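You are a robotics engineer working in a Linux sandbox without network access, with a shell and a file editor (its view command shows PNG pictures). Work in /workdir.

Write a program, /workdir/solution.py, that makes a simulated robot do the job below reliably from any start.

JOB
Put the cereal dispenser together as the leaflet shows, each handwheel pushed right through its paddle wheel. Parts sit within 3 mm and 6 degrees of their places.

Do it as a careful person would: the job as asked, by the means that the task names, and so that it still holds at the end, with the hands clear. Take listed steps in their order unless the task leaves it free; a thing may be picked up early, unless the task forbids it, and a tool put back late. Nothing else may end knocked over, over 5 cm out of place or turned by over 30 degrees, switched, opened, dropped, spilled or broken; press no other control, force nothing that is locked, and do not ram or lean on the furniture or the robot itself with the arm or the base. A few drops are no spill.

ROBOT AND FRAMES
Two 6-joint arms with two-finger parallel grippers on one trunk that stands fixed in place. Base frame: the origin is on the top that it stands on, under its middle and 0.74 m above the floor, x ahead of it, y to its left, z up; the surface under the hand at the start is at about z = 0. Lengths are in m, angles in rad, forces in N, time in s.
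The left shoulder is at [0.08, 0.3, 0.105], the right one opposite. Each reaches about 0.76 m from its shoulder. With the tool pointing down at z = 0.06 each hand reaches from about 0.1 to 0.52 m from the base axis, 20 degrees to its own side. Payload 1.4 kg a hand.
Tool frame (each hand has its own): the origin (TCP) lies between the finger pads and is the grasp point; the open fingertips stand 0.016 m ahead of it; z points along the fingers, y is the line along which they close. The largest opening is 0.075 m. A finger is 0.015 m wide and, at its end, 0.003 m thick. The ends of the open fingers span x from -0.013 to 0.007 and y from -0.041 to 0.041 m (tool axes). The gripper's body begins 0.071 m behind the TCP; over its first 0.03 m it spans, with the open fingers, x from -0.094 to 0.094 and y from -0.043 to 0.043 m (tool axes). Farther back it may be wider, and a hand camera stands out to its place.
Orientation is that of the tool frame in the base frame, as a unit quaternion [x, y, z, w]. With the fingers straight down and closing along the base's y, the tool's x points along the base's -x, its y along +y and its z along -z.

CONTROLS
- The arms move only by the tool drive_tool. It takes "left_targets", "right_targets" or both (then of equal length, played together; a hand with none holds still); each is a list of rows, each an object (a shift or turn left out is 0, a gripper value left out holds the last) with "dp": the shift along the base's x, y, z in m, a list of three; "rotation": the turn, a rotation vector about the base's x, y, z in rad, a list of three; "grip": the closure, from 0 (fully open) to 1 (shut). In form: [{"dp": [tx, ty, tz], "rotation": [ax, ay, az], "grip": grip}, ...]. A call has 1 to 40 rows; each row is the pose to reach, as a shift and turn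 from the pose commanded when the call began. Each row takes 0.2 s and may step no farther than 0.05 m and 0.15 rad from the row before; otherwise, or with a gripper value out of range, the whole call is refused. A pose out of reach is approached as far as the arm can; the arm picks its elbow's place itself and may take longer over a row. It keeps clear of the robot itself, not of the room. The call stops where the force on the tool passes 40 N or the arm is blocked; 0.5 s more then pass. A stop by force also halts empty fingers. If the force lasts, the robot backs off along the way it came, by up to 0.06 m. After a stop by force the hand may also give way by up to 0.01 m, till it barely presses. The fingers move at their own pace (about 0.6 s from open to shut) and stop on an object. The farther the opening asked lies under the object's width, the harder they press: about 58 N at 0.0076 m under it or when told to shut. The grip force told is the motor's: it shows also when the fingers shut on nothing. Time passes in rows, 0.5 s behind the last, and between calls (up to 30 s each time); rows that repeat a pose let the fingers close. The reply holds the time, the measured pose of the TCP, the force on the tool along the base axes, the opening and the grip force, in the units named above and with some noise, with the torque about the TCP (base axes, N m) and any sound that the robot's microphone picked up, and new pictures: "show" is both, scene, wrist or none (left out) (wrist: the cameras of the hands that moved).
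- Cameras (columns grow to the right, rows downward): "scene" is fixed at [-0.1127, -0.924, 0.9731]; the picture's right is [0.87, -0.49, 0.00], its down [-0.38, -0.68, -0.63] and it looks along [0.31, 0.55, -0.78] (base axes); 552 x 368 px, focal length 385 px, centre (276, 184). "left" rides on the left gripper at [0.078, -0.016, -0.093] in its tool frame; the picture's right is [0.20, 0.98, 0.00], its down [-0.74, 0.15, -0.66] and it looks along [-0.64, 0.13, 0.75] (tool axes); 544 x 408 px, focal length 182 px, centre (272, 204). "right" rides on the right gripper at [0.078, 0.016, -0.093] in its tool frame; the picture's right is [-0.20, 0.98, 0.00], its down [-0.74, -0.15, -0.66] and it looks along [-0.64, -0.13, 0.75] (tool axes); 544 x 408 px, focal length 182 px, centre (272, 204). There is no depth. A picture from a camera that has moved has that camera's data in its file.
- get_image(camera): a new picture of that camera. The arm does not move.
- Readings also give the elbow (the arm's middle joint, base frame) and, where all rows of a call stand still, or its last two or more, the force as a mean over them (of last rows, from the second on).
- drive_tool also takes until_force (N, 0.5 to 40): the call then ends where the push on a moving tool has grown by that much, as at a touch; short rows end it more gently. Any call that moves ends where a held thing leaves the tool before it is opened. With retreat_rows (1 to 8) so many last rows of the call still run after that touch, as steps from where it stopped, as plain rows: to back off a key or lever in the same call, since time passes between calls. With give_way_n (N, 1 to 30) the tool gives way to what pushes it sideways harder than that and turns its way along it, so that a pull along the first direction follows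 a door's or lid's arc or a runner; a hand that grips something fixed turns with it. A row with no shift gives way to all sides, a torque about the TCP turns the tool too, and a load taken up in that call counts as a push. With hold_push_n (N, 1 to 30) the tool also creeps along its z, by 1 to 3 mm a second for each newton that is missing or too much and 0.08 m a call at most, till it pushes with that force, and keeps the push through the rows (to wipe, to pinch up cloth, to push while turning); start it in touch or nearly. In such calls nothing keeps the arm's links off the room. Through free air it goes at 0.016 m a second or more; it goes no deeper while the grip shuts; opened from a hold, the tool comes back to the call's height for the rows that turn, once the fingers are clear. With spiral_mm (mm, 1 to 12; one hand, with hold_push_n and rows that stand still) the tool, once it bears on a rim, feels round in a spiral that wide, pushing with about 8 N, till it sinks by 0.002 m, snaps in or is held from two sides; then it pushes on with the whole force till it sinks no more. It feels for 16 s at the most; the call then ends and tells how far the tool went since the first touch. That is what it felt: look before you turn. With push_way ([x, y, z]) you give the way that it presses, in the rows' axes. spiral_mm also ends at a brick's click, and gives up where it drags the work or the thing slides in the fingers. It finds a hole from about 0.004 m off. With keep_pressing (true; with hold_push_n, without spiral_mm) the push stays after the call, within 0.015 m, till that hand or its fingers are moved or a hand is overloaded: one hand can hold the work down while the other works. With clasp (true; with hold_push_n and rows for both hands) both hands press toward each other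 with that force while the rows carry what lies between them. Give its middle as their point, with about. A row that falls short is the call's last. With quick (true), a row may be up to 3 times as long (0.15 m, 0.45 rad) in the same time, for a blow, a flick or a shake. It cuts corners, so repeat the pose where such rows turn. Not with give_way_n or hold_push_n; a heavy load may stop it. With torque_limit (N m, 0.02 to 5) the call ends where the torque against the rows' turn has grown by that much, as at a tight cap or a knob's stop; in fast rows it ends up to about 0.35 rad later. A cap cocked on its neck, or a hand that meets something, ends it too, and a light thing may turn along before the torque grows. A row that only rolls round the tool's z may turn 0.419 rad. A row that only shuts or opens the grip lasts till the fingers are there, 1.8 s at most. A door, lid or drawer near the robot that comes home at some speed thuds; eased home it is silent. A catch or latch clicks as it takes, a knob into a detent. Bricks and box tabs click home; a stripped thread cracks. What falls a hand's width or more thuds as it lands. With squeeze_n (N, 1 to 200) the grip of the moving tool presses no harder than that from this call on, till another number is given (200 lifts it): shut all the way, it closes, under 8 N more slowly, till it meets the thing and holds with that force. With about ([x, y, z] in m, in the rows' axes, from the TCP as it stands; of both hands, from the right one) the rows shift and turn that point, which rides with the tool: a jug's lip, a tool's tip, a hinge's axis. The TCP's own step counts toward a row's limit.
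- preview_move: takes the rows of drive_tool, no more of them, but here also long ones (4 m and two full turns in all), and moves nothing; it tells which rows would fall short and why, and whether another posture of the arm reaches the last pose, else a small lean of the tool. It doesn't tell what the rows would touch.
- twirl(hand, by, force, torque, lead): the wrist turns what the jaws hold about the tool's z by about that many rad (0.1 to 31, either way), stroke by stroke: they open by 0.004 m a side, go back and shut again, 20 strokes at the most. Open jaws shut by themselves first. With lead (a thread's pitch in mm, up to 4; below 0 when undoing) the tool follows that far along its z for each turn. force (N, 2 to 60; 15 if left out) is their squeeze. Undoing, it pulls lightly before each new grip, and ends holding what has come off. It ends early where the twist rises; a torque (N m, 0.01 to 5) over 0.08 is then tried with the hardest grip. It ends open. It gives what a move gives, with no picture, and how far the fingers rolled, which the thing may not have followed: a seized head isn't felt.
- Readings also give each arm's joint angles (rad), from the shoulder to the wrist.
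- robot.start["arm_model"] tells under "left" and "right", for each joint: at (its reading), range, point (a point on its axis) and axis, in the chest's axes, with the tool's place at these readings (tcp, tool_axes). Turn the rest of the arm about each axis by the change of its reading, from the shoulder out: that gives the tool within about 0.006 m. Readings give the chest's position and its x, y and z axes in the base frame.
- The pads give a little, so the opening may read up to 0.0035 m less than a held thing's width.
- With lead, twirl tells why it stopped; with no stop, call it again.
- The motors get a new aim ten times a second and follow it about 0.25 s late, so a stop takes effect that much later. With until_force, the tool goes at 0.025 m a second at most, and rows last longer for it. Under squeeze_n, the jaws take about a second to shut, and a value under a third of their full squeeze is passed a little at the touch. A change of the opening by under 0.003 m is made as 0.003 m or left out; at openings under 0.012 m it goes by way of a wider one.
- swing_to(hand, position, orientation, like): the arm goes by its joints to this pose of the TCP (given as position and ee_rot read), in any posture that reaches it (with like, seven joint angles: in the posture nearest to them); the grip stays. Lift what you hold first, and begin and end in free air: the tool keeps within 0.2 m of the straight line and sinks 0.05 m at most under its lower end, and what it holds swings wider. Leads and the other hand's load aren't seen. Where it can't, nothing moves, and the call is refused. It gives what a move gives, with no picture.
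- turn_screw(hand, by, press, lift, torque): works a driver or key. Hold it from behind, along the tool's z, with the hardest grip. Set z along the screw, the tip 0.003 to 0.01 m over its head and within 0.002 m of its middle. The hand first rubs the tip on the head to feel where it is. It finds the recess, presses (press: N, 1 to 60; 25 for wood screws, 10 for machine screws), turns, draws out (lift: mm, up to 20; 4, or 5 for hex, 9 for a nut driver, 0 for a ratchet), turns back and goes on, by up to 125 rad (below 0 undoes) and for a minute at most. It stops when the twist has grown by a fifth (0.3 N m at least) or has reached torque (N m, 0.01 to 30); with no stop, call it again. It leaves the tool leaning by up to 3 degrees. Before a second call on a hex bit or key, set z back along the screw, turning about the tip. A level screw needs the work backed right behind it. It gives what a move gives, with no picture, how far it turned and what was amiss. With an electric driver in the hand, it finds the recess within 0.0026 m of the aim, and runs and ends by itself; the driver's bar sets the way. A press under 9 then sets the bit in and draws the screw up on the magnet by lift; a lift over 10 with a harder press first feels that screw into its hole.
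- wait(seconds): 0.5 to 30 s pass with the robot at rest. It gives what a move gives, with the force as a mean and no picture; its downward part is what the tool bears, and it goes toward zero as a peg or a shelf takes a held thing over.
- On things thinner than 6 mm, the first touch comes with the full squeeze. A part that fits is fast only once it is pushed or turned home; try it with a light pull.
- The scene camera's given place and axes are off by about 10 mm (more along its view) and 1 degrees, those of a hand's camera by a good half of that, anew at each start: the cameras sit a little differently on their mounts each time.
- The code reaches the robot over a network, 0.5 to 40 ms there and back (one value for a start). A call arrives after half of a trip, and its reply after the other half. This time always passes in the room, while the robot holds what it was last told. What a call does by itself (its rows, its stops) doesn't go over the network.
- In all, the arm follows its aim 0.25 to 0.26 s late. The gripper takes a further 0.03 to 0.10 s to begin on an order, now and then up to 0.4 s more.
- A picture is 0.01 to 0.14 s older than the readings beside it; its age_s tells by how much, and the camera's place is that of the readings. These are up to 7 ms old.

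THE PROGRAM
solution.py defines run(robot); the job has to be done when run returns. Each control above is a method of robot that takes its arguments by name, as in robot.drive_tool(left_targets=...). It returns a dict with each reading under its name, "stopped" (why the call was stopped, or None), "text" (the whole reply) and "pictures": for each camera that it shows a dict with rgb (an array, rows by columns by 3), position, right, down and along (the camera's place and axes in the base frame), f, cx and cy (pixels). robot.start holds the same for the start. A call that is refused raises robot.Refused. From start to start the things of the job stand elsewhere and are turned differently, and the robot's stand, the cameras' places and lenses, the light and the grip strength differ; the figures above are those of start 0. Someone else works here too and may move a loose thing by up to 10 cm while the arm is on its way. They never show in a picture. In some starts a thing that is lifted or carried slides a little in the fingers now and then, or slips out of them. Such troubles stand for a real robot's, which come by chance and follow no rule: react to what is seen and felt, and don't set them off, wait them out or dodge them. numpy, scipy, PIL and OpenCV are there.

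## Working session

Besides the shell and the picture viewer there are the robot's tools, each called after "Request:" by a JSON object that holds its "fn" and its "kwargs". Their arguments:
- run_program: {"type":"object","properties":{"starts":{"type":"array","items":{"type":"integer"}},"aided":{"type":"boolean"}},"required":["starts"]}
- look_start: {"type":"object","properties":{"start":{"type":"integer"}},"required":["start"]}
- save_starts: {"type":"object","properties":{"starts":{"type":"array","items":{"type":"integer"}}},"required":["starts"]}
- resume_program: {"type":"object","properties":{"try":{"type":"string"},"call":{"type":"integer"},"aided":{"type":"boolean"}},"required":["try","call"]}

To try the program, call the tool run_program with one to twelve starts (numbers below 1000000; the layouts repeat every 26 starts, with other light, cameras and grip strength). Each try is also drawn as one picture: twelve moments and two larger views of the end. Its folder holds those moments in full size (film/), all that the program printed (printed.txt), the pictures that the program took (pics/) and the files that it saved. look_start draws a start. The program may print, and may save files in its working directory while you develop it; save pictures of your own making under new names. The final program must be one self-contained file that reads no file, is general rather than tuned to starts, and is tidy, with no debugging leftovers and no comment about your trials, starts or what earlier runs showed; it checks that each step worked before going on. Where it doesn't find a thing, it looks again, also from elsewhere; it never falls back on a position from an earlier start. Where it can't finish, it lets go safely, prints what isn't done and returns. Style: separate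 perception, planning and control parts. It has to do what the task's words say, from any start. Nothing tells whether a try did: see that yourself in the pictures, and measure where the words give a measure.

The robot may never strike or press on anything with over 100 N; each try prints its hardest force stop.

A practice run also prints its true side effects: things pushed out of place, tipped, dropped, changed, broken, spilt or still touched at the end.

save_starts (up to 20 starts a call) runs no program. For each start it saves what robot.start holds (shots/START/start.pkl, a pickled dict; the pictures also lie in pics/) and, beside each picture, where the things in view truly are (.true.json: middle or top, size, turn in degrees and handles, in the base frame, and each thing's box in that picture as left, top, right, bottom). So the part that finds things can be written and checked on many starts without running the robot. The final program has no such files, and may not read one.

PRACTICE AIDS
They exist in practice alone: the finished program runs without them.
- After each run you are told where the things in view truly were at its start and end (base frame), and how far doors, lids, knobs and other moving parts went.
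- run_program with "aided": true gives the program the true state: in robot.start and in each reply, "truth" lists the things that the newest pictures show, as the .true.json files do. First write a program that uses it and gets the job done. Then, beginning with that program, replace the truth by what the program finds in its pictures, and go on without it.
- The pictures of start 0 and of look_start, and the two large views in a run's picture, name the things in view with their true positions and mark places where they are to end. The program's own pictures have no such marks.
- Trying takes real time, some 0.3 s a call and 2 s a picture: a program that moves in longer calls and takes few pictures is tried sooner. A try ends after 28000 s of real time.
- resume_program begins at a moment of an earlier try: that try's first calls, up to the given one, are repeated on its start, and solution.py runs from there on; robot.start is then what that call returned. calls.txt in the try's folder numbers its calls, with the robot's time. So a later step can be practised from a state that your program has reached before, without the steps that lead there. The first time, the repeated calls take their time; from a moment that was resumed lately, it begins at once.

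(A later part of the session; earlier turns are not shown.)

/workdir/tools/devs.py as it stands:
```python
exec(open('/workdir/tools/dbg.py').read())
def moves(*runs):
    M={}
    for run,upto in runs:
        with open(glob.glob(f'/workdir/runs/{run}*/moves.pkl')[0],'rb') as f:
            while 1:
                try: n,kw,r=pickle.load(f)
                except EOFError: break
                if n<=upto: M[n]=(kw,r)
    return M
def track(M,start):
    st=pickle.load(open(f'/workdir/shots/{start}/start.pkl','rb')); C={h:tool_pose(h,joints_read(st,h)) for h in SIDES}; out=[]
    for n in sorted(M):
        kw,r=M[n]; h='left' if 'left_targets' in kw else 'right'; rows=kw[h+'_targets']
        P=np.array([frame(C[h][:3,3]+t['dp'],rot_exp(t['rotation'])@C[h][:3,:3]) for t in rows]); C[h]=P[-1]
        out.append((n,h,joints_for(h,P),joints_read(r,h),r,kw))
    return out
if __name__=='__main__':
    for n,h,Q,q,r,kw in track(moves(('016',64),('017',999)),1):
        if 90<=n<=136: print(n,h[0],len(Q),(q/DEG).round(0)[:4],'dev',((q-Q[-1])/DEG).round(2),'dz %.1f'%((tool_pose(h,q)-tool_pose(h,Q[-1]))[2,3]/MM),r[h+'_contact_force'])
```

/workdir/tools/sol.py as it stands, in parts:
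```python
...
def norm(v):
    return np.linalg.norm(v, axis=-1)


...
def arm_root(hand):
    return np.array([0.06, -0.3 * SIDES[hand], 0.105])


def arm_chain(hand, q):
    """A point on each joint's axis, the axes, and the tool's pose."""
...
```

```bash
cd /workdir; X='CHECKPOINT|plan 0|look' W=130 tools/lg
```

```text
/workdir/runs/019_start1
112 0 MOVE chute right 0.6 seat [-45. -30. 139. 59. 73. -58.] [ 13. -19. 110. 68. 91. 1.]
118 237 glide err [-0.08 -0.27 1.42] [-0.16 -0.19 -0.37] F [0.2, -1.0, 0.9] [1.1 1.2 1. 1.1 1.1 1.1]
119 238 grip (0.0, 200) 0.057 50.0
120 240 glide err [ 0.4 -0.49 -3.38] [-0.02 -0.1 0.13] F [0.2, -0.3, -2.0] [1.1 1.2 1. 1.1 1.1 1.1]
125 252 glide err [-0.65 -0.99 -0.58] [-0.04 0.03 -0.06] F [0.3, 0.6, 0.0] [1. 1.2 1. 1. 1.2 1.1]
125 252 misfit@19 1.3 -0.6 [ 0.9 -0.9 -0.6 -0. -0. -0.1]
126 254 glide err [-0.51 0.94 -0.81] [-0.11 0.04 0.39] F [0.6, -0.2, 0.4] [1.1 1.1 1. 1. 1.1 1. ]
126 254 misfit@19 1.2 -0.8 [-0.9 -0.4 -0.8 -0.1 -0.1 0.4]
127 257 glide err [-0.01 -0.77 -0.54] [ 0.08 0.17 -0.26] F [-1.1, 0.5, -1.9] [1. 1.1 1. 1. 1.1 1. ]
127 257 misfit@19 0.9 -0.5 [ 0.6 -0.3 -0.5 -0.2 0.1 -0.3]
128 257 misfit@19 1.5 -0.6 [ 0. -1.5 -0.7 -0.1 0.2 0. ]
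129 260 glide err [-0.6 1.12 -1.31] [0.05 0.15 0.1 ] F [-0.3, -0.6, -2.3] [1. 1.1 1. 1. 1.1 1. ]
129 260 misfit@19 1.5 -1.3 [-1.3 -0.5 -1.3 -0.1 0.1 0.1]
130 262 glide err [ 0.71 -0.2 0.67] [-0. -0.2 -0.16] F [-0.8, 0.3, -1.9] [1. 1.1 1. 1. 1. 1. ]
130 262 misfit@19 1.0 0.7 [ 0.4 0.9 0.7 0.2 -0. -0.2]
131 265 glide err [ 0.71 -0.21 0.47] [-0. -0.2 -0.16] F [1.0, 0.3, -0.3] [1. 1. 1. 1. 1. 1.]
131 265 misfit@19 1.0 0.5 [ 0.4 0.9 0.5 0.2 -0. -0.2]
132 265 misfit@19 1.1 1.0 [ 0.2 0.9 0.9 0.2 -0.1 -0.3]
133 268 glide err [ 0.44 -0.19 0.33] [-0.1 -0.15 -0.08] F [0.4, 0.1, 0.0] [1. 1. 1. 1. 1. 1.]
133 268 misfit@19 0.7 0.4 [ 0.4 0.5 0.3 0.1 -0.1 -0.1]
134 268 misfit@19 1.8 0.6 [ 0.4 1.7 0.6 0. -0.2 -0.2]
135 270 glide err [ 0.53 0.03 -0.14] [-0.07 -0.04 -0.09] F [-0.4, -0.8, -2.2] [1. 1. 1. 1. 1. 1.]
135 270 misfit@19 0.6 -0.1 [ 0.2 0.6 -0.1 0. -0.1 -0.1]
136 270 misfit@19 0.7 -0.1 [ 0.3 0.5 -0.1 0. -0.1 -0.1]
137 273 glide err [-1.52 -0.26 0.79] [-0.11 0.21 0.22] F [0.2, -0.3, -0.3] [1. 1. 1. 1. 1. 1.]
137 273 misfit@9 1.9 0.8 [ 0. -1.8 0.8 -0.2 -0.1 0.2]
138 273 misfit@9 1.9 0.8 [ 0.3 -1.9 0.7 -0.5 -0. -0. ]
139 277 glide err [-1.56 -0.12 3.18] [-0. -0.16 0.27] F [0.5, -0.1, 3.4] [1. 1. 1. 1. 1. 1.]
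139 277 misfit@0 1.5 0.7 [-0.2 -1.4 0.7 0.2 -0. 0.3]
140 277 misfit@0 1.5 1.0 [ 0.2 -1.5 0.9 0.2 -0.1 0.2]
142 279 grip (0.07100000000000001,) 0.0711 0.0
143 282 glide err [ 0.03 -0.01 -0.81] [ 0.13 -0.55 0.08] F [-0.4, -1.2, -1.3] [1. 1. 1. 1. 1. 1.]
144 282 DONE chute [ 0.2 -1.2 0.3 -0.3 0. 0.4] T [ 60.5 -1.5 139. ] yaw 0 tilt 0 z [0.106, 0.172] stand [0.255, -0.199] -81
144 282 MOVE paddle wheel right 3.8 seat [ 62. 30. 84. 53. 118. 67.] [ 46. -18. 107. 64. 106. 31.]
149 292 glide err [-0.23 0.58 -0.31] [-0.08 -0.1 0.22] F [2.8, 2.5, 0.1] [1. 1. 1. 1. 1. 1.]
151 296 glide err [0.64 0.38 4.24] [ 0.39 -0.48 -0.14] F [-0.2, 1.5, 0.0] [1. 1.1 1. 1. 1. 1. ]
152 299 glide err [ 1.36 -0.49 0.77] [ 0.08 -0.23 -0.23] F [1.6, 4.2, 0.1] [1. 1. 1. 1. 1. 1.]
153 300 grip (0.0, 200) 0.022 50.0
154 302 glide err [-0.06 0.59 -4.01] [ 0.21 -0.17 0.16] F [-1.3, -4.2, -2.4] [1. 1. 1. 1. 1. 1.]
159 312 glide err [-0.39 0.22 0.87] [ 0.14 0.05 -0.09] F [0.6, 0.5, -0.4] [1. 1.1 1. 1. 1. 1. ]
159 312 misfit@25 0.6 0.9 [-0.3 -0.4 0.9 -0. 0.2 -0.1]
160 312 misfit@25 2.4 0.7 [ 2. -1.1 0.7 0. 0.3 0.5]
161 315 glide err [-0.09 -0.58 -0.88] [-0.12 0.04 0.39] F [-0.6, -1.1, -1.2] [1. 1. 1. 1. 1. 1.1]
161 315 misfit@25 0.8 -0.9 [ 0.6 -0.2 -0.9 -0.1 -0.1 0.4]
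162 318 glide err [ 0.26 -0.2 -1.17] [-0.24 0.05 -0.02] F [-1.6, 0.1, -2.3] [1. 1. 1. 1. 1. 1.]
162 318 misfit@25 0.5 -1.1 [ 0.3 0.2 -1.2 -0.1 -0.2 -0. ]
163 318 misfit@25 0.2 -1.0 [-0. -0.1 -1.1 -0.2 -0.1 0.1]
164 321 glide err [-0.51 -0.87 7.73] [ 1.09 -0.97 -0.07] F [-0.5, 0.1, 5.0] [1. 1. 1. 1. 1. 1.]
164 321 misfit@15 0.2 8.2 [ 0.4 -0.2 7.9 1.2 0.9 -0.1]
165 324 circle 0.002 F [0.4, 1.4, 0.8]
165 324 misfit@15 0.8 1.7 [-0. 0.8 1.6 0.2 0.1 -0.1]
166 324 misfit@15 0.9 1.9 [ 0.5 0.7 1.9 0. -0. -0.2]
167 329 glide err [-0.05 -0.31 2.88] [ 0.2 -0.22 -0.41] F [-0.5, 1.3, 2.3] [1. 1. 1. 1. 1. 1.]
167 329 misfit@0 0.4 0.5 [ 0.3 -0. 0.4 0.3 0.2 -0.4]
168 329 misfit@0 0.2 0.5 [ 0.1 -0.2 0.4 0.2 0.2 -0.2]
170 331 grip (0.0357,) 0.036 0.0
171 333 glide err [ 1.77 1.6 -0.35] [ 0.54 -0.54 -0.14] F [0.2, 0.0, 0.3] [1. 1. 1. 1. 1. 1.]
172 333 DONE paddle wheel [ 0.4 -0. 0. -0.1 0.1 -0. ] T [-58.9 -0.8 157. ] yaw 0 tilt 90 z [0.138, 0.176] stand [0.255, -0.199] -8
172 333 MOVE paddle wheel right 1.6 seat [-75. -21. 140. 49. 61. -69.] [ 12. -27. 114. 63. 90. 1.]
177 345 glide err [ 0.26 -1.5 2.37] [-0.29 -0.31 -0.1 ] F [-0.4, 0.5, 0.7] [1. 1. 1.1 1.1 1. 1.1]
178 347 glide err [ 0.97 -0.34 0.83] [-0.09 -0.22 0.07] F [0.1, 0.0, 0.7] [1. 1. 1. 1. 1. 1.1]
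179 348 grip (0.0, 200) 0.022 50.9
180 350 glide err [-0.18 0.74 -5.06] [ 0.29 -0.01 0.09] F [-0.2, -0.7, -1.7] [1. 1. 1. 1. 1. 1.1]
185 362 glide err [-1.04 -0.22 0.18] [ 0.04 -0.09 -0.01] F [-0.4, 1.2, 1.4] [1. 1. 1. 1. 1. 1.]
185 362 misfit@25 1.0 0.2 [ 0. -1. 0.2 0.1 0. -0. ]
186 364 glide err [-0.27 0.38 -1.86] [0.13 0.03 0.02] F [-1.4, 2.6, -1.0] [1. 1. 1.1 1. 1. 1. ]
186 364 misfit@25 0.6 -1.8 [-0.5 -0.2 -1.9 -0. 0.1 0. ]
187 364 misfit@25 2.1 -1.7 [-2.1 -0.1 -1.7 -0.1 -0.1 -0.2]
188 367 glide err [ 1.15 -1.01 -0.73] [-0.29 0.01 -0.21] F [-0.3, -0.2, -2.5] [1. 1. 1.1 1. 1. 1. ]
188 367 misfit@25 1.8 -0.7 [ 1.4 0.9 -0.7 -0.1 -0.3 -0.2]
189 370 glide err [ 0.63 -0.41 0.1 ] [-0.23 -0.09 0.03] F [0.8, -1.2, 0.5] [1. 1. 1.1 1. 1. 1. ]
189 370 misfit@25 0.9 0.1 [ 0.6 0.6 0.1 0. -0.2 0. ]
190 372 glide err [ 0.58 -0.3 0.22] [-0.03 -0.1 0.11] F [-0.5, 0.1, 0.6] [1. 1. 1. 1. 1. 1.]
190 372 misfit@25 0.8 0.3 [ 0.4 0.5 0.2 0.1 -0.1 0.1]
191 372 misfit@25 0.8 0.2 [ 0.5 0.6 0.2 -0.1 0.1 0. ]
192 375 glide err [-0.62 -0.56 3.67] [-0.04 -0.46 0.1 ] F [-0.4, 0.6, 2.8] [1. 1. 1. 1. 1. 1.]
192 375 misfit@15 0.7 3.8 [ 0.5 -0.6 3.7 0.4 -0.1 0.1]
193 379 circle 0.002 F [0.5, 0.4, -0.9]
193 379 misfit@15 1.7 1.1 [-1.5 -0.1 1. 0.1 0.4 0.3]
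194 379 misfit@15 2.4 1.3 [-2. -0.2 1.3 -0.1 0.3 0.4]
195 383 glide err [-0.48 0.72 5.73] [ 0.5 -0.79 0.11] F [-0.7, 1.1, 1.4] [1. 1. 1. 1. 1. 1.]
195 383 misfit@0 1.2 3.5 [-1. -0. 3.3 0.9 0.3 0.1]
196 386 circle 0.002 F [-0.9, 1.1, 1.7]
196 386 misfit@0 1.4 1.0 [-1. 0.7 0.8 0.7 0.1 0. ]
197 386 misfit@0 1.2 0.8 [-0.8 0.5 0.6 0.7 0.2 0.1]
199 388 grip (0.0357,) 0.036 0.1
200 391 glide err [ 1.16 0.42 -1.99] [ 0.2 -0.45 0.17] F [0.0, -1.3, -2.0] [1. 1. 1. 1. 1. 1.]
201 391 DONE paddle wheel [-0.4 -1.2 1.2 -1.1 4. -0.3] T [ 60.5 -1.5 157. ] yaw 1 tilt 90 z [0.137, 0.177] stand [0.255, -0.199] -
201 391 MOVE orange handwheel left 1.5 seat [ 72. -10. 140. 60. 103. -106.] [ 79. -1. 124. -5. 99. -90.]
207 410 glide err [ 0.65 -0.57 2.41] [-0.35 0.18 -0.17] F [0.0, -1.9, 0.6] [1.2 1.1 1.1 1.1 1.1 1.2]
208 413 glide err [ 0. 0.26 -0.55] [ 0.23 0.2 -0.26] F [-0.1, 3.0, -0.5] [1.1 1.1 1.1 1.1 1.1 1.3]
209 414 grip (0.0, 200) 0.0325 50.3
210 416 glide err [ 0.08 -0.2 -1.5 ] [ 0.35 0.03 -0.01] F [0.2, -2.2, -1.7] [1.1 1.1 1.1 1.1 1.1 1.3]
215 428 glide err [-0.79 -0.22 -3.41] [0.6 0.07 0.37] F [-1.2, -2.7, 0.6] [1.1 1.3 1.1 1.3 1.1 1.3]
215 428 misfit@64 3.4 0.7 [-0.3 -0.7 -3.5 0.1 0.6 0.4]
216 430 glide err [-0.18 0.09 -1.18] [0.1 0.04 0.19] F [-0.7, -3.0, -0.4] [1.1 1.3 1.1 1.3 1.1 1.3]
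216 430 misfit@64 1.3 0.1 [-0.3 -0.1 -1.2 -0. 0.1 0.2]
217 433 glide err [-1.41 0.2 -0.03] [-0.11 0.2 -0.21] F [-0.2, -1.1, -1.2] [1. 1.2 1. 1.3 1.1 1.3]
217 433 misfit@64 0.4 1.4 [-0.4 -1.4 -0.2 -0.2 -0.1 -0.2]
218 433 misfit@64 4.9 1.2 [ 5.4 -1.2 -0.5 0.3 0.2 0.7]
219 436 glide err [ 0.71 -0.53 0.12] [-0.13 -0.04 0.16] F [-0.7, -3.3, 0.8] [1. 1.2 1. 1.2 1.1 1.2]
219 436 misfit@64 0.5 -0.6 [ 0.6 0.6 0.1 0. -0.1 0.2]
220 436 misfit@64 1.5 -0.4 [ 1.3 0.4 -0.4 -0.3 -0. -0. ]
221 439 glide err [-0.02 -0.65 0.19] [-0.08 0.22 -0.15] F [0.1, -0.6, -0.4] [1. 1.2 1. 1.2 1.1 1.2]
221 439 misfit@64 0.9 0.2 [ 0.7 -0.2 0. -0.2 -0. -0.2]
222 441 glide err [ 0.22 -0.33 0.35] [-0.03 0.03 -0.3 ] F [-0.5, -1.2, -1.3] [1. 1.1 1. 1.2 1.1 1.2]
222 441 misfit@64 0.8 -0.1 [ 0.6 0.1 0.3 -0. -0. -0.3]
223 444 glide err [ 0.73 -0.26 0.85] [-0.19 -0.08 0.01] F [-0.5, -3.0, 0.0] [1. 1.1 1. 1.2 1.1 1.2]
223 444 misfit@64 1.0 -0.7 [ 0.4 0.7 0.9 0. -0.2 0. ]
224 444 misfit@64 1.1 -1.4 [ 0.5 1.4 0.9 0.1 -0.2 0. ]
225 447 glide err [0.77 0.04 0.55] [ 0.09 -0.08 0.03] F [0.0, -1.5, 0.1] [1. 1.1 1. 1.1 1.1 1.1]
225 447 misfit@64 0.7 -0.8 [0.1 0.8 0.6 0.1 0.1 0. ]
226 447 misfit@64 0.9 -1.4 [0.2 1.4 0.7 0.1 0. 0. ]
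227 450 glide err [-0.05 0.78 -0.52] [0.01 0.16 0.17] F [-1.0, -3.9, 1.4] [1. 1.1 1. 1.1 1.1 1.1]
227 450 misfit@54 1.2 -0.1 [-0.9 0.1 -0.6 -0.2 0. 0.2]
228 450 misfit@54 1.0 0.5 [-0.3 -0.5 -0.8 -0.2 -0. -0. ]
229 458 glide err [-1.05 0.45 -0.13] [-0.31 0.34 -0.02] F [-0.2, -0.3, -0.9] [1. 1.1 1. 1.1 1.1 1.1]
229 458 misfit@0 0.9 -1.5 [-0.6 1.5 -0.3 -0.4 -0.2 -0. ]
230 458 misfit@0 3.3 0.4 [ 3. -0.4 -0.5 -0.8 -0.3 -0.1]
232 460 grip (0.0476,) 0.0473 0.0
233 463 glide err [-0.13 -2.25 3.81] [-0.75 -0.38 -0.42] F [1.4, -0.8, -1.0] [1. 1.1 1. 1.1 1.1 1.1]
234 463 DONE orange handwheel [0. 0. 0. 0. 0. 0.] T [-60.4 -10.7 157. ] yaw -5 tilt 91 z [0.135, 0.179] stand [0.255, -0.199] -81
234 463 MOVE green handwheel right 2.5 seat [-69. 3. 124. 41. 61. -69.] [ 14. -38. 120. 66. 91. 1.]
240 480 glide err [-0. -1.08 3.5 ] [-0.51 -0.32 0.02] F [1.5, -0.3, 0.7] [1. 1.1 1. 1.1 1. 1. ]
241 483 glide err [ 0.38 0.3 -1.27] [ 0.32 -0.05 0.35] F [0.4, 0.5, -1.4] [1. 1.2 1. 1. 1. 1. ]
242 484 grip (0.0, 200) 0.0336 50.3
243 487 glide err [ 0.34 0.92 -4.35] [ 0.21 0.09 -0.06] F [0.0, 0.6, -1.8] [1. 1.2 1. 1. 1. 1. ]
247 494 TEXT None ['right hand out of reach, approached as far as the arm can: row 3 (row 3: joint 4 at its end (1 is at the shoul
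248 494 TEXT None ['right hand out of reach, approached as far as the arm can: row 1 (row 1: joint 4 at its end (1 is at the shoul
248 494 glide err [ -0.2 -16.52 39.91] [-0.19 -1.02 -0.34] F [2.5, -2.6, 3.2] [1.2 1.4 1.2 1.3 1.2 1.2]
248 494 misfit@64 44.4 4.6 [15.5 -4.7 40.8 0.9 -0.4 -0.3]
249 495 TEXT None ['right hand out of reach, approached as far as the arm can: row 1 (row 1: joint 4 at its end (1 is at the shoul
249 495 glide err [ -0.08 -16.98 39.82] [-0.24 -0.89 -0.7 ] F [-0.2, 0.0, 3.1] [1.3 1.4 1.3 1.4 1.3 1.4]
249 495 misfit@64 44.5 4.6 [16.2 -4.7 40.6 0.8 -0.5 -0.7]
250 496 TEXT None ['right hand out of reach, approached as far as the arm can: row 1 (row 1: joint 4 at its end (1 is at the shoul
250 496 glide err [ -0.19 -16.98 39.71] [-0.24 -0.88 -0.69] F [1.2, 2.0, 1.0] [1.4 1.4 1.4 1.4 1.4 1.4]
250 496 misfit@64 44.4 4.7 [16.2 -4.8 40.5 0.8 -0.4 -0.7]
251 496 misfit@64 51.6 1.2 [-32.3 -1.2 40.2 0.4 -1.4 -0.1]
252 497 TEXT None ['right hand out of reach, approached as far as the arm can: row 1 (row 1: joint 4 at its end (1 is at the shoul
252 497 glide err [-8.7 27.98 41.16] [-1.53 -0.56 -0.81] F [-0.3, 2.6, 1.3] [1.4 1.4 1.4 1.4 1.4 1.4]
252 497 misfit@64 49.7 1.6 [-30. -1.6 40.1 0.2 -1.6 -0.8]
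253 498 TEXT None ['right hand out of reach, approached as far as the arm can: row 1 (row 1: joint 4 at its end (1 is at the shoul
253 498 glide err [-8.56 27.44 41.1 ] [-1.64 -0.58 -0.6 ] F [0.5, 0.2, -0.7] [1.4 1.4 1.4 1.4 1.4 1.4]
253 498 misfit@64 49.5 1.6 [-29.6 -1.6 40.1 0.2 -1.7 -0.6]
254 499 TEXT None ['right hand out of reach, approached as far as the arm can: row 1 (row 1: joint 4 at its end (1 is at the shoul
254 499 glide err [-8.62 27.65 41.05] [-1.64 -0.56 -0.6 ] F [-0.5, -0.9, -0.9] [1.4 1.4 1.4 1.4 1.4 1.4]
254 499 misfit@64 49.6 1.6 [-29.8 -1.6 40. 0.2 -1.7 -0.6]
255 499 misfit@64 42.2 2.8 [-5.5 -2.6 40.9 0.7 1.4 2.7]
256 500 TEXT None ['right hand out of reach, approached as far as the arm can: row 1 (row 1: joint 4 at its end (1 is at the shoul
256 500 glide err [-3.05 3.36 40.25] [ 1.47 -0.34 2.4 ] F [0.2, 0.1, -1.8] [1.4 1.4 1.4 1.4 1.4 1.4]
256 500 misfit@64 41.9 2.9 [-5.2 -2.7 40.8 0.7 1.4 2.4]
257 500 TEXT None ['right hand out of reach, approached as far as the arm can: row 1 (row 1: joint 4 at its end (1 is at the shoul
257 500 glide err [-3.05 3.36 40.25] [ 1.47 -0.34 2.4 ] F [-0.4, 1.0, -2.0] [1.4 1.4 1.4 1.4 1.4 1.4]
257 500 misfit@64 41.9 2.9 [-5.2 -2.7 40.8 0.7 1.4 2.4]
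258 501 TEXT None ['right hand out of reach, approached as far as the arm can: row 1 (row 1: joint 4 at its end (1 is at the shoul
258 501 glide err [-2.4 1.55 40.23] [ 1.24 -0.34 1.74] F [-0.8, 1.2, -3.9] [1.4 1.4 1.4 1.4 1.4 1.4]
258 501 misfit@64 41.4 2.5 [-2.8 -2.4 40.7 0.6 1.1 1.7]
259 501 misfit@64 41.4 1.5 [-4.2 -1.4 41. 0.1 0.7 1.2]
260 502 TEXT None ['right hand out of reach, approached as far as the arm can: row 1 (row 1: joint 4 at its end (1 is at the shoul
260 502 glide err [-1.74 2.38 40.61] [0.4 0.27 1.16] F [-2.7, 2.7, -3.1] [1.4 1.4 1.4 1.4 1.4 1.4]
260 502 misfit@64 40.6 1.4 [-3.3 -1.3 40.5 -0.2 0.4 1.2]
261 503 TEXT None ['right hand out of reach, approached as far as the arm can: row 1 (row 1: joint 4 at its end (1 is at the shoul
261 503 glide err [-1.56 2.22 40.6 ] [0.36 0.17 1.26] F [-1.8, 1.9, -2.7] [1.4 1.4 1.4 1.4 1.4 1.4]
261 503 misfit@64 40.7 1.3 [-3.2 -1.2 40.6 -0.1 0.4 1.3]
262 504 TEXT None ['right hand out of reach, approached as far as the arm can: row 1 (row 1: joint 4 at its end (1 is at the shoul
262 504 glide err [-1.34 2.18 40.43] [0.33 0.28 1.26] F [-1.3, 1.2, -3.9] [1.3 1.4 1.4 1.4 1.4 1.4]
262 504 misfit@64 40.4 1.1 [-3.1 -1. 40.3 -0.2 0.4 1.3]
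263 504 misfit@64 40.5 -0.1 [-3.5 0.2 40.9 -0.9 -0. 1.1]
264 505 TEXT None ['right hand out of reach, approached as far as the arm can: row 1 (row 1: joint 4 at its end (1 is at the shoul
264 505 glide err [-9.67 -1.36 41.35] [-0.53 1.01 0.7 ] F [-2.4, 1.8, -4.1] [1.3 1.4 1.4 1.4 1.4 1.4]
264 505 misfit@54 39.9 9.6 [-1.1 -9.5 40.7 -1.1 -0.3 0.7]
265 505 TEXT None ['right hand out of reach, approached as far as the arm can: row 1 (row 1: joint 4 at its end (1 is at the shoul
265 505 circle 0.002 F [-1.9, 2.3, -4.6]
265 505 misfit@54 39.9 9.7 [-1. -9.5 40.7 -1.1 -0.3 0.7]
266 506 TEXT None ['right hand out of reach, approached as far as the arm can: row 1 (row 1: joint 4 at its end (1 is at the shoul
266 506 circle 0.0035 F [-0.5, -4.4, -4.9]
266 506 misfit@54 39.2 9.0 [-2.5 -8.8 40.1 -1.3 -0.7 1.5]
267 507 TEXT None ['right hand out of reach, approached as far as the arm can: row 1 (row 1: joint 4 at its end (1 is at the shoul
267 507 circle 0.005 F [-1.1, 0.5, -4.7]
268 507 misfit@54 39.5 8.5 [-2.2 -8.2 40.6 -1.5 -0.7 1.3]
269 508 TEXT None ['right hand out of reach, approached as far as the arm can: row 1 (row 1: joint 4 at its end (1 is at the shoul
269 508 glide err [ 1.1 1.63 41.75] [-1.01 1.35 1.27] F [-1.9, 2.6, -4.6] [1.4 1.4 1.4 1.4 1.4 1.3]
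269 508 misfit@64 39.6 -1.5 [-2.2 1.7 40.6 -1.5 -0.7 1.3]
270 509 TEXT None ['right hand out of reach, approached as far as the arm can: row 1 (row 1: joint 4 at its end (1 is at the shoul
270 509 glide err [ 1.82 -0.61 41.85] [-1.34 1.54 0.47] F [-1.7, 2.6, -5.0] [1.4 1.4 1.4 1.4 1.4 1.3]
270 509 misfit@64 39.2 -1.8 [ 0.8 2. 40.6 -1.8 -1. 0.5]
271 509 TEXT None ['right hand out of reach, approached as far as the arm can: row 1 (row 1: joint 4 at its end (1 is at the shoul
271 509 glide err [ 2.86 -1.46 42.34] [-1.47 1.64 0.55] F [-2.4, 2.6, -5.9] [1.3 1.4 1.4 1.4 1.4 1.4]
271 509 misfit@64 39.5 -2.6 [ 1.8 2.8 41. -1.9 -1.1 0.6]
272 509 misfit@64 39.8 -3.0 [ 1.9 3.1 41.2 -1.8 -1.4 0.3]
273 510 TEXT None ['right hand out of reach, approached as far as the arm can: row 1 (row 1: joint 4 at its end (1 is at the shoul
273 510 glide err [ 3.99 -1.16 41.7 ] [-1.99 1.81 0.21] F [-1.4, 1.0, -6.0] [1.4 1.4 1.4 1.4 1.4 1.4]
273 510 misfit@64 38.4 -3.7 [ 1.9 3.9 40.1 -2.2 -1.6 0.2]
274 511 TEXT None ['right hand out of reach, approached as far as the arm can: row 1 (row 1: joint 4 at its end (1 is at the shoul
274 511 glide err [ 4.58 -1.87 42.98] [-2. 1.6 -0.16] F [-1.6, 2.8, -4.6] [1.4 1.4 1.4 1.4 1.4 1.4]
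274 511 misfit@64 40.1 -4.2 [ 3. 4.3 41.5 -2. -1.6 -0.1]
275 512 TEXT None ['right hand out of reach, approached as far as the arm can: row 1 (row 1: joint 4 at its end (1 is at the shoul
275 512 glide err [ 5.05 -2.18 42.85] [-2.07 1.85 -0.17] F [-1.7, 2.7, -4.8] [1.4 1.4 1.4 1.4 1.4 1.3]
275 512 misfit@64 39.6 -4.5 [ 3.4 4.7 41.2 -2.2 -1.6 -0.2]
276 512 misfit@64 40.3 -4.9 [ 3.2 5.1 42. -2.4 -1.8 -0.2]
277 513 TEXT None ['right hand out of reach, approached as far as the arm can: row 1 (row 1: joint 4 at its end (1 is at the shoul
277 513 glide err [ 6.14 -1.74 44.8 ] [-2.4 1.84 -0.07] F [-0.8, -1.9, -5.0] [1.4 1.4 1.4 1.4 1.4 1.4]
277 513 misfit@64 41.4 -5.9 [ 3.1 6.1 43.1 -2.3 -2. -0. ]
278 514 TEXT None ['right hand out of reach, approached as far as the arm can: row 1 (row 1: joint 4 at its end (1 is at the shoul
278 514 glide err [ 6.63 -1.79 45.63] [-2.38 1.87 -0.18] F [-1.6, -0.1, -5.1] [1.4 1.4 1.4 1.4 1.4 1.4]
278 514 misfit@64 42.2 -6.3 [ 3.4 6.5 43.9 -2.3 -1.9 -0.2]
279 514 TEXT None ['right hand out of reach, approached as far as the arm can: row 1 (row 1: joint 4 at its end (1 is at the shoul
279 514 glide err [ 6.75 -1.63 45.51] [-2.44 1.9 -0.33] F [-1.6, 1.9, -4.8] [1.4 1.4 1.4 1.4 1.4 1.4]
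279 514 misfit@64 42.0 -6.5 [ 3.4 6.7 43.7 -2.4 -2. -0.3]
280 514 misfit@64 41.9 -7.8 [ 2.6 8.1 44.5 -3.4 -2. -0.4]
281 516 TEXT None ['right hand out of reach, approached as far as the arm can: row 1 (row 1: joint 4 at its end (1 is at the shoul
281 516 glide err [ 8.21 -2.79 47.86] [-2.92 3. -0.61] F [-1.3, 1.6, -5.3] [1.4 1.4 1.4 1.4 1.4 1.4]
281 516 misfit@64 42.7 -8.2 [ 4.9 8.5 45.1 -3.6 -2.2 -0.6]
282 516 TEXT None ['right hand out of reach, approached as far as the arm can: row 1 (row 1: joint 4 at its end (1 is at the shoul
282 516 glide err [ 8.61 -4.14 47.87] [-3.19 2.97 -0.7 ] F [-1.9, 3.8, -4.3] [1.4 1.4 1.4 1.4 1.4 1.4]
282 516 misfit@64 42.9 -8.3 [ 6.4 8.6 45.1 -3.6 -2.5 -0.6]
283 517 TEXT None ['right hand out of reach, approached as far as the arm can: row 1 (row 1: joint 4 at its end (1 is at the shoul
283 517 glide err [10.11 -6.48 48.9 ] [-3.61 3.03 -1.18] F [-1.2, 1.3, -4.9] [1.4 1.4 1.4 1.4 1.4 1.3]
283 517 misfit@64 44.4 -9.3 [ 9.4 9.6 46. -3.7 -2.9 -1.1]
284 517 misfit@64 45.1 -9.0 [10. 9.3 46.3 -3.2 -3.1 -1.1]
285 518 TEXT None ['right hand out of reach, approached as far as the arm can: row 1 (row 1: joint 4 at its end (1 is at the shoul
285 518 glide err [ 0.42 -8.94 48.46] [-3.7 2.37 -0.91] F [-0.8, -1.1, -5.5] [1.4 1.4 1.4 1.4 1.4 1.3]
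285 518 misfit@54 45.1 0.9 [ 9.6 -0.6 46.4 -3.1 -3.1 -0.8]
286 518 misfit@54 45.2 1.2 [ 9.9 -1. 46.2 -2.9 -3.1 -1. ]
287 519 TEXT None ['right hand out of reach, approached as far as the arm can: row 1 (row 1: joint 4 at its end (1 is at the shoul
288 520 TEXT None ['right hand out of reach, approached as far as the arm can: row 1 (row 1: joint 4 at its end (1 is at the shoul
288 520 glide err [-54.52 -21.56 47.21] [-3.77 2.44 -1.19] F [-1.2, 1.2, -5.2] [1.4 1.4 1.4 1.4 1.4 1.3]
288 520 misfit@0 45.4 55.0 [ 10.5 -54.7 46.5 -3.2 -3.2 -1.1]
289 521 TEXT None ['right hand out of reach, approached as far as the arm can: row 1 (row 1: joint 4 at its end (1 is at the shoul
289 521 circle 0.002 F [-0.7, -3.1, -6.0]
289 521 misfit@0 45.5 54.6 [ 9.8 -54.4 46.7 -3.1 -3.3 -0.8]
290 522 TEXT None ['right hand out of reach, approached as far as the arm can: row 1 (row 1: joint 4 at its end (1 is at the shoul
290 522 circle 0.0035 F [-1.2, 0.1, -5.1]
290 522 misfit@0 45.9 54.6 [ 10.1 -54.3 46.9 -3. -3.3 -0.9]
291 522 TEXT None ['right hand out of reach, approached as far as the arm can: row 1 (row 1: joint 4 at its end (1 is at the shoul
291 522 circle 0.005 F [-0.3, -2.6, -5.4]
292 522 misfit@0 45.4 54.1 [ 9.5 -53.9 46.7 -3.1 -3.2 -0.8]
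293 523 TEXT None ['right hand out of reach, approached as far as the arm can: row 1 (row 1: joint 4 at its end (1 is at the shoul
293 523 glide err [12.26 -6.41 49.64] [-3.81 2.39 -0.86] F [-0.5, -0.7, -4.5] [1.4 1.4 1.4 1.4 1.4 1.4]
293 523 misfit@64 46.0 -10.9 [ 9.6 11.2 47.3 -3.1 -3.2 -0.8]
294 524 TEXT None ['right hand out of reach, approached as far as the arm can: row 1 (row 1: joint 4 at its end (1 is at the shoul
294 524 glide err [12.55 -6.86 50.38] [-3.82 2.3 -1.23] F [-2.3, 1.5, -5.1] [1.4 1.4 1.4 1.4 1.4 1.3]
294 524 misfit@64 47.1 -11.2 [10.3 11.4 48.1 -3. -3.3 -1.2]
295 525 TEXT None ['right hand out of reach, approached as far as the arm can: row 1 (row 1: joint 4 at its end (1 is at the shoul
295 525 glide err [13.45 -6.68 51.07] [-3.85 2.43 -1.23] F [-2.2, 2.3, -4.8] [1.4 1.4 1.4 1.4 1.4 1.3]
295 525 misfit@64 47.6 -12.1 [10.3 12.3 48.7 -3.2 -3.3 -1.2]
296 525 misfit@64 48.0 -12.0 [ 9.8 12.2 49. -2.9 -3.2 -1. ]
297 526 TEXT None ['right hand out of reach, approached as far as the arm can: row 1 (row 1: joint 4 at its end (1 is at the shoul
297 526 glide err [14.1 -7.98 50.99] [-3.85 2.39 -1.64] F [-2.1, 3.4, -5.5] [1.4 1.4 1.4 1.4 1.4 1.4]
297 526 misfit@64 48.1 -12.3 [12. 12.5 48.7 -3.1 -3.3 -1.6]
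298 527 TEXT None ['right hand out of reach, approached as far as the arm can: row 1 (row 1: joint 4 at its end (1 is at the shoul
298 527 glide err [14.61 -8.61 51.29] [-4.05 2.38 -1.83] F [-2.1, 2.2, -5.0] [1.4 1.4 1.4 1.4 1.4 1.4]
298 527 misfit@64 48.7 -12.7 [12.9 12.9 49. -3.2 -3.5 -1.8]
299 527 TEXT None ['right hand out of reach, approached as far as the arm can: row 1 (row 1: joint 4 at its end (1 is at the shoul
299 527 glide err [15.71 -8.83 51.79] [-4.28 2.36 -1.55] F [-1.1, -1.4, -5.5] [1.4 1.4 1.4 1.4 1.4 1.4]
299 527 misfit@64 49.1 -13.7 [13.2 13.9 49.5 -3.2 -3.7 -1.5]
300 527 misfit@64 49.4 -13.3 [13.7 13.4 49.4 -2.9 -3.7 -1.5]
301 529 TEXT None ['right hand out of reach, approached as far as the arm can: row 1 (row 1: joint 4 at its end (1 is at the shoul
301 529 glide err [ 16.03 -10.36 51.76] [-4.39 2.08 -1.81] F [-1.4, 1.5, -5.1] [1.4 1.4 1.4 1.4 1.4 1.4]
301 529 misfit@64 50.2 -13.5 [15. 13.7 49.7 -2.9 -3.9 -1.8]
302 529 TEXT None ['right hand out of reach, approached as far as the arm can: row 1 (row 1: joint 4 at its end (1 is at the shoul
302 529 glide err [ 16.48 -10.94 52.2 ] [-4.55 2.29 -1.84] F [-1.7, 2.9, -4.7] [1.4 1.4 1.4 1.4 1.4 1.4]
302 529 misfit@64 50.5 -13.8 [15.7 14. 50. -3.2 -4. -1.8]
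303 530 TEXT None ['right hand out of reach, approached as far as the arm can: row 1 (row 1: joint 4 at its end (1 is at the shoul
303 530 glide err [ 17.46 -12.47 53.58] [-4.68 2.05 -2. ] F [-1.8, 0.6, -5.6] [1.4 1.4 1.4 1.4 1.4 1.4]
303 530 misfit@64 52.8 -14.5 [17.5 14.6 51.5 -3. -4.2 -2. ]
304 530 misfit@64 53.2 -14.5 [17.5 14.7 51.9 -2.7 -4.1 -1.7]
305 531 TEXT None ['right hand out of reach, approached as far as the arm can: row 1 (row 1: joint 4 at its end (1 is at the shoul
305 531 glide err [ 18.44 -12.6 53.63] [-4.71 1.92 -1.76] F [-1.9, 0.7, -6.0] [1.4 1.4 1.4 1.4 1.4 1.4]
305 531 misfit@64 53.0 -15.4 [17.7 15.5 51.7 -2.8 -4.2 -1.7]
306 532 TEXT None ['right hand out of reach, approached as far as the arm can: row 1 (row 1: joint 4 at its end (1 is at the shoul
306 532 glide err [ 19.9 -13.6 55.02] [-4.9 1.91 -2.06] F [-2.2, 2.5, -5.7] [1.4 1.4 1.4 1.4 1.4 1.4]
306 532 misfit@64 54.9 -16.6 [19.2 16.7 53. -2.9 -4.4 -2. ]
307 533 TEXT None ['right hand out of reach, approached as far as the arm can: row 1 (row 1: joint 4 at its end (1 is at the shoul
307 533 glide err [ 20.78 -14.83 55.67] [-5.14 2.03 -2.25] F [-1.6, 2.6, -4.0] [1.4 1.4 1.4 1.4 1.4 1.4]
307 533 misfit@64 56.0 -17.2 [20.7 17.3 53.6 -3. -4.6 -2.2]
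308 533 misfit@64 56.1 -16.9 [20.4 17. 53.7 -2.7 -4.5 -2. ]
309 534 TEXT None ['right hand out of reach, approached as far as the arm can: row 1 (row 1: joint 4 at its end (1 is at the shoul
309 534 glide err [ 10.97 -18.12 55.81] [-5.05 1.78 -2.23] F [-2.0, 2.7, -5.1] [1.4 1.4 1.4 1.4 1.4 1.4]
309 534 misfit@54 57.1 -6.8 [21.9 7. 54.1 -2.8 -4.6 -2.2]
310 534 misfit@54 57.4 -7.0 [22.3 7.1 54.3 -2.8 -4.7 -2.1]
311 535 TEXT None ['right hand out of reach, approached as far as the arm can: row 1 (row 1: joint 4 at its end (1 is at the shoul
312 536 TEXT None ['right hand out of reach, approached as far as the arm can: row 1 (row 1: joint 4 at its end (1 is at the shoul
312 536 glide err [-44.06 -29.81 55.97] [-5.3 1.9 -2.05] F [-0.5, -0.9, -5.4] [1.4 1.4 1.4 1.4 1.4 1.4]
312 536 misfit@0 57.5 46.9 [ 22.3 -46.7 54.6 -2.9 -4.8 -2. ]
313 537 TEXT None ['right hand out of reach, approached as far as the arm can: row 1 (row 1: joint 4 at its end (1 is at the shoul
313 537 circle 0.002 F [-1.1, -1.4, -5.5]
313 537 misfit@0 57.5 46.9 [ 22.3 -46.7 54.6 -2.9 -4.8 -2. ]
314 538 TEXT None ['right hand out of reach, approached as far as the arm can: row 1 (row 1: joint 4 at its end (1 is at the shoul
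314 538 circle 0.0035 F [-0.7, -2.9, -5.4]
314 538 misfit@0 57.5 45.6 [ 23.2 -45.5 54.3 -3.1 -5.2 -2. ]
315 538 TEXT None ['right hand out of reach, approached as far as the arm can: row 1 (row 1: joint 4 at its end (1 is at the shoul
315 538 circle 0.005 F [-0.4, -1.2, -4.6]
316 538 misfit@0 57.9 45.7 [ 23.5 -45.6 54.5 -3.1 -5.1 -2.1]
316 538 TROUBLE the green handwheel does not go in T [ 83.5 -60.8 213. ] yaw -1 tilt 88 z [0.193, 0.233] stand [0.255, -0.199] -81
```

```bash
cd /workdir; export OMP_NUM_THREADS=1 OPENBLAS_NUM_THREADS=1; cat > /tmp/m.py <<'EOF'
__name__='x'
exec(open('/workdir/tools/devs.py').read())
for n,h,Q,q,r,kw in track(moves(('016',64),('017',112),('019',999)),1):
    if 243<=n<=248:
        print(n,h,len(Q),'read',(q/DEG).round(0),(np.array(r[h+'_joint angles'])/DEG).round(0))
        if n in(245,247):
            print((Q[::3]/DEG).round(0)); print([l for l in r['text'].split('\n') if 'reach' in l])
            print([norm((arm_chain(h,x)[0][4]-arm_root(h))[:2]).round(3) for x in Q[::3]])
EOF
python3 /tmp/m.py; python3 tools/relook.py 019 246,230,234 1
```

```text
243 right 10 read [-70.   2. 122.  50.  63. -69.] [-70.   2.   0. 122.  50.  63. -69.]
245 right 21 read [  9. -42. 111.  82.  90.  -3.] [  9. -42.   0. 111.  82.  90.  -3.]
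[[-70.  -2. 121.  52.  65. -69.]
 [-70. -19. 115.  64.  76. -69.]
 [-70. -39. 109.  78.  87. -69.]
 [-58. -46. 108.  83.  91. -58.]
 [-37. -44. 110.  83.  91. -40.]
 [-15. -43. 111.  83.  91. -22.]
 [  5. -41. 112.  83.  91.  -5.]]
[]
[np.float64(0.267), np.float64(0.208), np.float64(0.105), np.float64(0.064), np.float64(0.073), np.float64(0.081), np.float64(0.089)]
247 right 16 read [ 18. -48. 115.  87.  93.   3.] [ 18. -48.   0. 115.  87.  93.   3.]
[[ 11. -44. 113.  84.  92.  -1.]
 [ 23. -52. 120.  85.  98.  11.]
 [ 31. -51. 127.  80. 100.  15.]
 [ 31. -51. 124.  84. 101.  15.]
 [ 29. -53. 127.  79.  98.  13.]
 [ 30. -52. 126.  81. 100.  14.]]
['right hand out of reach, approached as far as the arm can: row 3 (row 3: joint 4 at its end (1 is at the shoulder); short by 0.006 m and 0.0 rad)']
[np.float64(0.078), np.float64(0.052), np.float64(0.066), np.float64(0.062), np.float64(0.063), np.float64(0.063)]
248 right 21 read [ 18. -48. 115.  87.  94.   4.] [ 18. -48.   0. 115.  87.  94.   4.]
246 tr 0.49/143 !ch 0.19/134 orha 0.47/51 grli 0.60/115 !pawh 0.10/18 !orli 0.04/132 !pawh 0.12/50 !ho 0.26/68 ho 0.40/118 br 0.52/275 grha 0.42/34 ch 0.53/111 st 0.44/489
230 pawh 0.35/121 ch 0.48/67 !grli 0.01/23 pawh 0.59/34 ho 0.58/73 br 0.59/234 ch 0.55/319 orha 0.61/16 st 0.53/46
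234 br 0.66/194 !tr 0.82/7 ch 0.52/244 ch 0.42/78 pawh 0.34/89 !grli 0.03/37 pawh 0.63/41 st 0.43/170 ho 0.51/91 !orha 0.24/30
```

View /workdir/view/a.png

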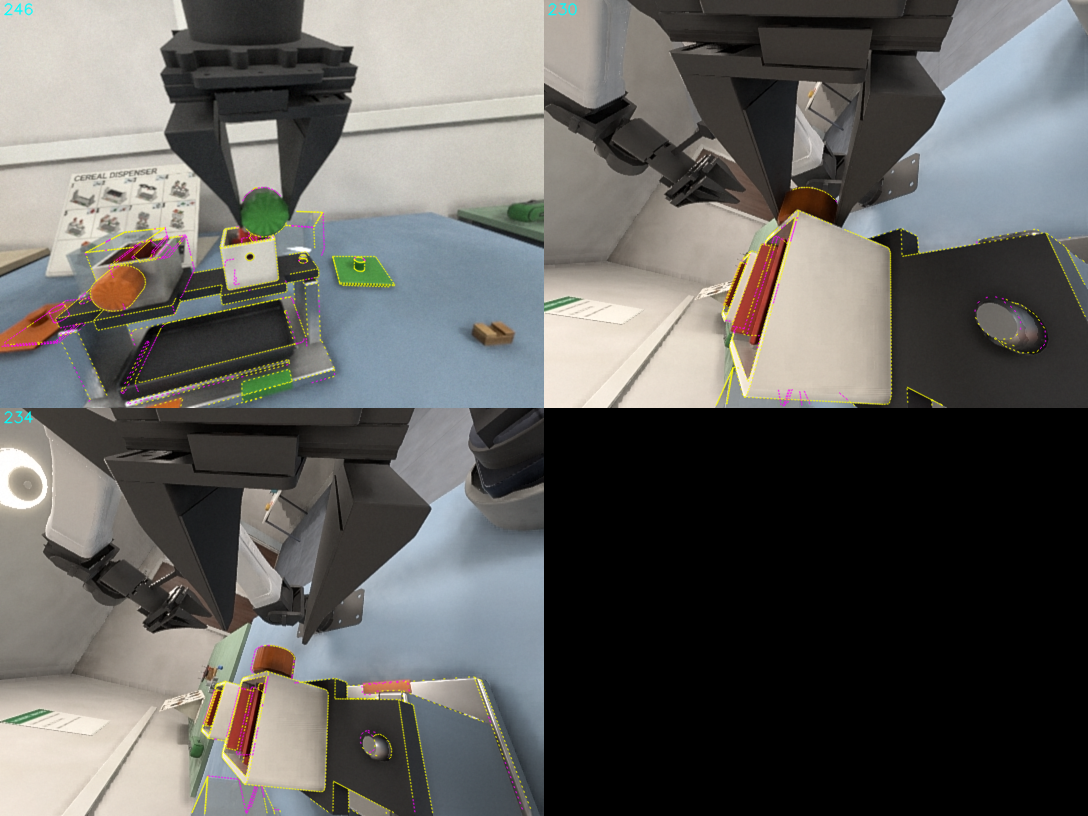

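```bash
cd /workdir; ls runs/019_start1/film | tail -4; python3 -c "
from PIL import Image
im=Image.open('runs/019_start1/film.png'); print(im.size); w,h=im.size; im.crop((0,int(h*0.55),w,h)).save('view/b.png')"; cat tools/models.py | head -40; sed -n 1,60p tools/refine.py
```

```text
08_387s.png
09_433s.png
10_509s.png
11_538s.png
(1280, 1000)
def m_stand(d,c):
    s=Shape('steel'); b=d['base']
    s.block(d['bx'],d['by'],d['b0'],b,bevel=d['bb'])
    for side in (-1,1):
        s.block(d['px'],d['py'],b,d['ptop'],at(side*d['pc']),caps=(0,1),unseen=(0,),bevel=d['pb'])
        s.loft([(circle(d['pr'],12),d['ptop']),(circle(d['pr'],12),d['top'])],at(side*d['pc']),caps=(0,1),round_sides=True,unseen=(0,),bevel=d['ch'])
        s.block(d['rl'],d['rw'],b,b+d['rh'],at(0,side*d['ry']),caps=(0,1),bevel=d['rb'])
        s.block(d['rw'],d['sl'],b,b+d['rh'],at(side*d['rx']),caps=(0,1),bevel=d['rb'])
        s.block(d['lx'],(d['lo']-d['li'])/2,d['l0'],d['l1'],at(side*d['lc'],-(d['lo']+d['li'])/2),colour='green' if side>0 else 'orange')
    return s
MODELS=dict(stand=(m_stand,dict(b0=4,base=16,bx=140,by=62,bb=2,px=9,py=29,pc=128,ptop=110,pb=2,pr=5,top=130,ch=2,rl=89,rw=1.5,rh=4,ry=43,rx=103,sl=29,rb=.5,lx=28,lc=60,lo=62.2,li=49.6,l0=4.5,l1=16.2),('base','lc')))
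def m_tray(d,c):
    s=Shape('black'); o=square(d['x'],d['y'],d['cr']); i=square(d['x']-d['t'],d['y']-d['t'],d['cr']-d['t'])
    s.loft([(o,0),(o,d['top']),(i,d['top']),(i,d['fl'])],round_sides=True,soft=(1,2),unseen=(3,),bevel=(d['b0'],d['b1'],d['b1'],0))
    return s
MODELS['tray']=(m_tray,dict(x=100,y=40,cr=7.7,t=2.5,top=20,fl=2.5,b0=4,b1=0.5),('x','y','top','fl'))
def m_bridge(d,c):
    s=Shape('black'); w,f,h,m,e,z=d['w'],d['f'],d['h'],d['m'],d['e'],d['z']; c=d['c']; g=d['g']
    edge=[(-e,-w),(-c-g,-w),(-c-g,-f),(-c+g,-f),(-c+g,-m),(c-g,-m),(c-g,-f),(c+g,-f),(c+g,-w),(e,-w)]
    o=np.array(edge+[(-x,-y) for x,y in edge]); s.loft([(o,-z),(o,z)],solid=False)
    for facing in(-1,1):
        s.plate(c-g,m,z*facing,facing=facing)
        for side in(-1,1):
            s.plate((e-c-g)/2,w,z*facing,at(side*(e+c+g)/2),facing); s.mark(circle(d['r'],12),at(side*d['p'],0,z*facing,rot_x((1-facing)*np.pi/2)))
            for bar in(-1,1):
                s.plate(g,(f-h)/2,z*facing,at(side*c,bar*(f+h)/2),facing); s.plate((g-h)/2,h,z*facing,at(side*c+bar*(g+h)/2),facing)
    for side in(-1,1): s.loft([(square(h,h),z),(square(h,h),-z)],at(side*c),caps=(1,-1),solid=False)
    return s
MODELS['bridge']=(m_bridge,dict(w=22,f=36,g=36,h=22.2,m=18,e=140,z=6,c=60,r=5.5,p=128),('c',))
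"""refine.py model run:n,n.. [run:..] : measures a part's sizes from logged looks"""
exec(open('/workdir/tools/relook.py').read().split("if __name__")[0])
exec(open('/workdir/tools/models.py').read())
def gather(name,specs,maxd=0.3):
    out=[]
    for spec in specs:
        run,ns=spec.split(':'); run=glob.glob('/workdir/runs/%s*'%run)[0].split('/')[-1]
        fs=sorted(glob.glob(f'/workdir/runs/{run}/look_*t.pkl'),key=lambda f:int(f.split('look_')[1].split('_')[0]))
        for f in fs:
            n=f.split('look_')[1][:-4]; k=int(n.split('_')[0])
            if ns and not any(int(r.split('-')[0])<=k<=int(r.split('-')[-1]) for r in ns.split(',')): continue
            W,s,tried,watched,T=redo(run,n)
            for p,fit in tried.items():
                if name in p.name and fit.size>60 and norm(carry(fit.pose,p.kind.middle))<maxd: out.append([s.view,fit.pose,s.screens(p),run[:3]+':%d'%k,p.kind.shape.colour])
    return out
def refine(model,views,iters=8,loose=(0.6,0.3)):
    make,d,fixed=MODELS[model]; d=dict(d); keys=[k for k in d if k not in fixed]; d0=dict(d)
    for it in range(iters):
        H=np.eye(len(keys))/1.5**2; g=np.array([d0[k]-d[k] for k in keys])/1.5**2; fits=[]; sh={}
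        for v in views:
            if v[4] not in sh:
                s=make(d,v[4]); sh[v[4]]=s,[make({**d,k:d[k]+.01},v[4]) for k in keys]
            s,ds=sh[v[4]]; f=Fit(v[0],s,v[1],np.diag(spread(*loose)**2),v[2]); v[1]=f.pose; fits.append(f)
            c=f.contour
            if len(c.points)<10: continue
            c.search(3); w0=1.3 if it<iters//2 else .8
            m=c.merits*np.exp(-.5*(c.offsets/w0)**2); j=m.argmax(1); i=np.arange(len(j)); r=c.offsets[i,j]; w=m[i,j]*c.length
            S=c.slopes(); J=[]; R=f.pose[:3,:3]
            L,Rn=(s.edges[c.edge,k]@R.T for k in(2,3)); both=L+Rn
            pl=unit(np.c_[c.normals,-np.sum(c.normals*c.points[:,:2],1)/c.points[:,2]])
            rd=unit(np.where(c.outline[:,None],pl,both))-both/np.maximum(1+np.sum(L*Rn,1),.3)[:,None]
            for s2 in ds:
                e=(s2.edges-s.edges)[c.edge]; mv=((1-c.share[:,None])*e[:,0]+c.share[:,None]*e[:,1])@R.T+(s2.bevels-s.bevels)[c.edge,None]*rd
                J.append(np.sum(S[:,:3]*mv,1)/.01)
            J=np.array(J).T; A=(S.T*w)@S+np.diag(1/spread(3,1)**2); B=(S.T*w)@J; X=np.linalg.solve(A,B)
            H+=(J.T*w)@J-B.T@X; g+=(J.T*w)@r-X.T@((S.T*w)@r)
        st=np.clip(np.linalg.solve(H,g),-.8,.8)
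        for k,x in zip(keys,st): d[k]+=x
    sd=np.sqrt(np.diag(np.linalg.inv(H)))
    print(' '.join('%s=%.2f(%.2f)'%(k,d[k],x) for k,x in zip(keys,sd))); print([(v[3],round(float(f.support),2)) for v,f in zip(views,fits)])
    return fits
if __name__=='__main__':
    views=gather(sys.argv[1],sys.argv[2:],float(os.environ.get('MAXD',.3))); fits=refine(sys.argv[1],views)
    pick=[int(i) for i in os.environ['PICK'].split(',')] if 'PICK' in os.environ else np.argsort([-f.size for f in fits])[:4]
    sheet([draw(views[i][0],[fits[i]],int(os.environ.get('SZ',700)),'fit',text=views[i][3]) for i in pick],int(os.environ.get('COLS',2)))
```

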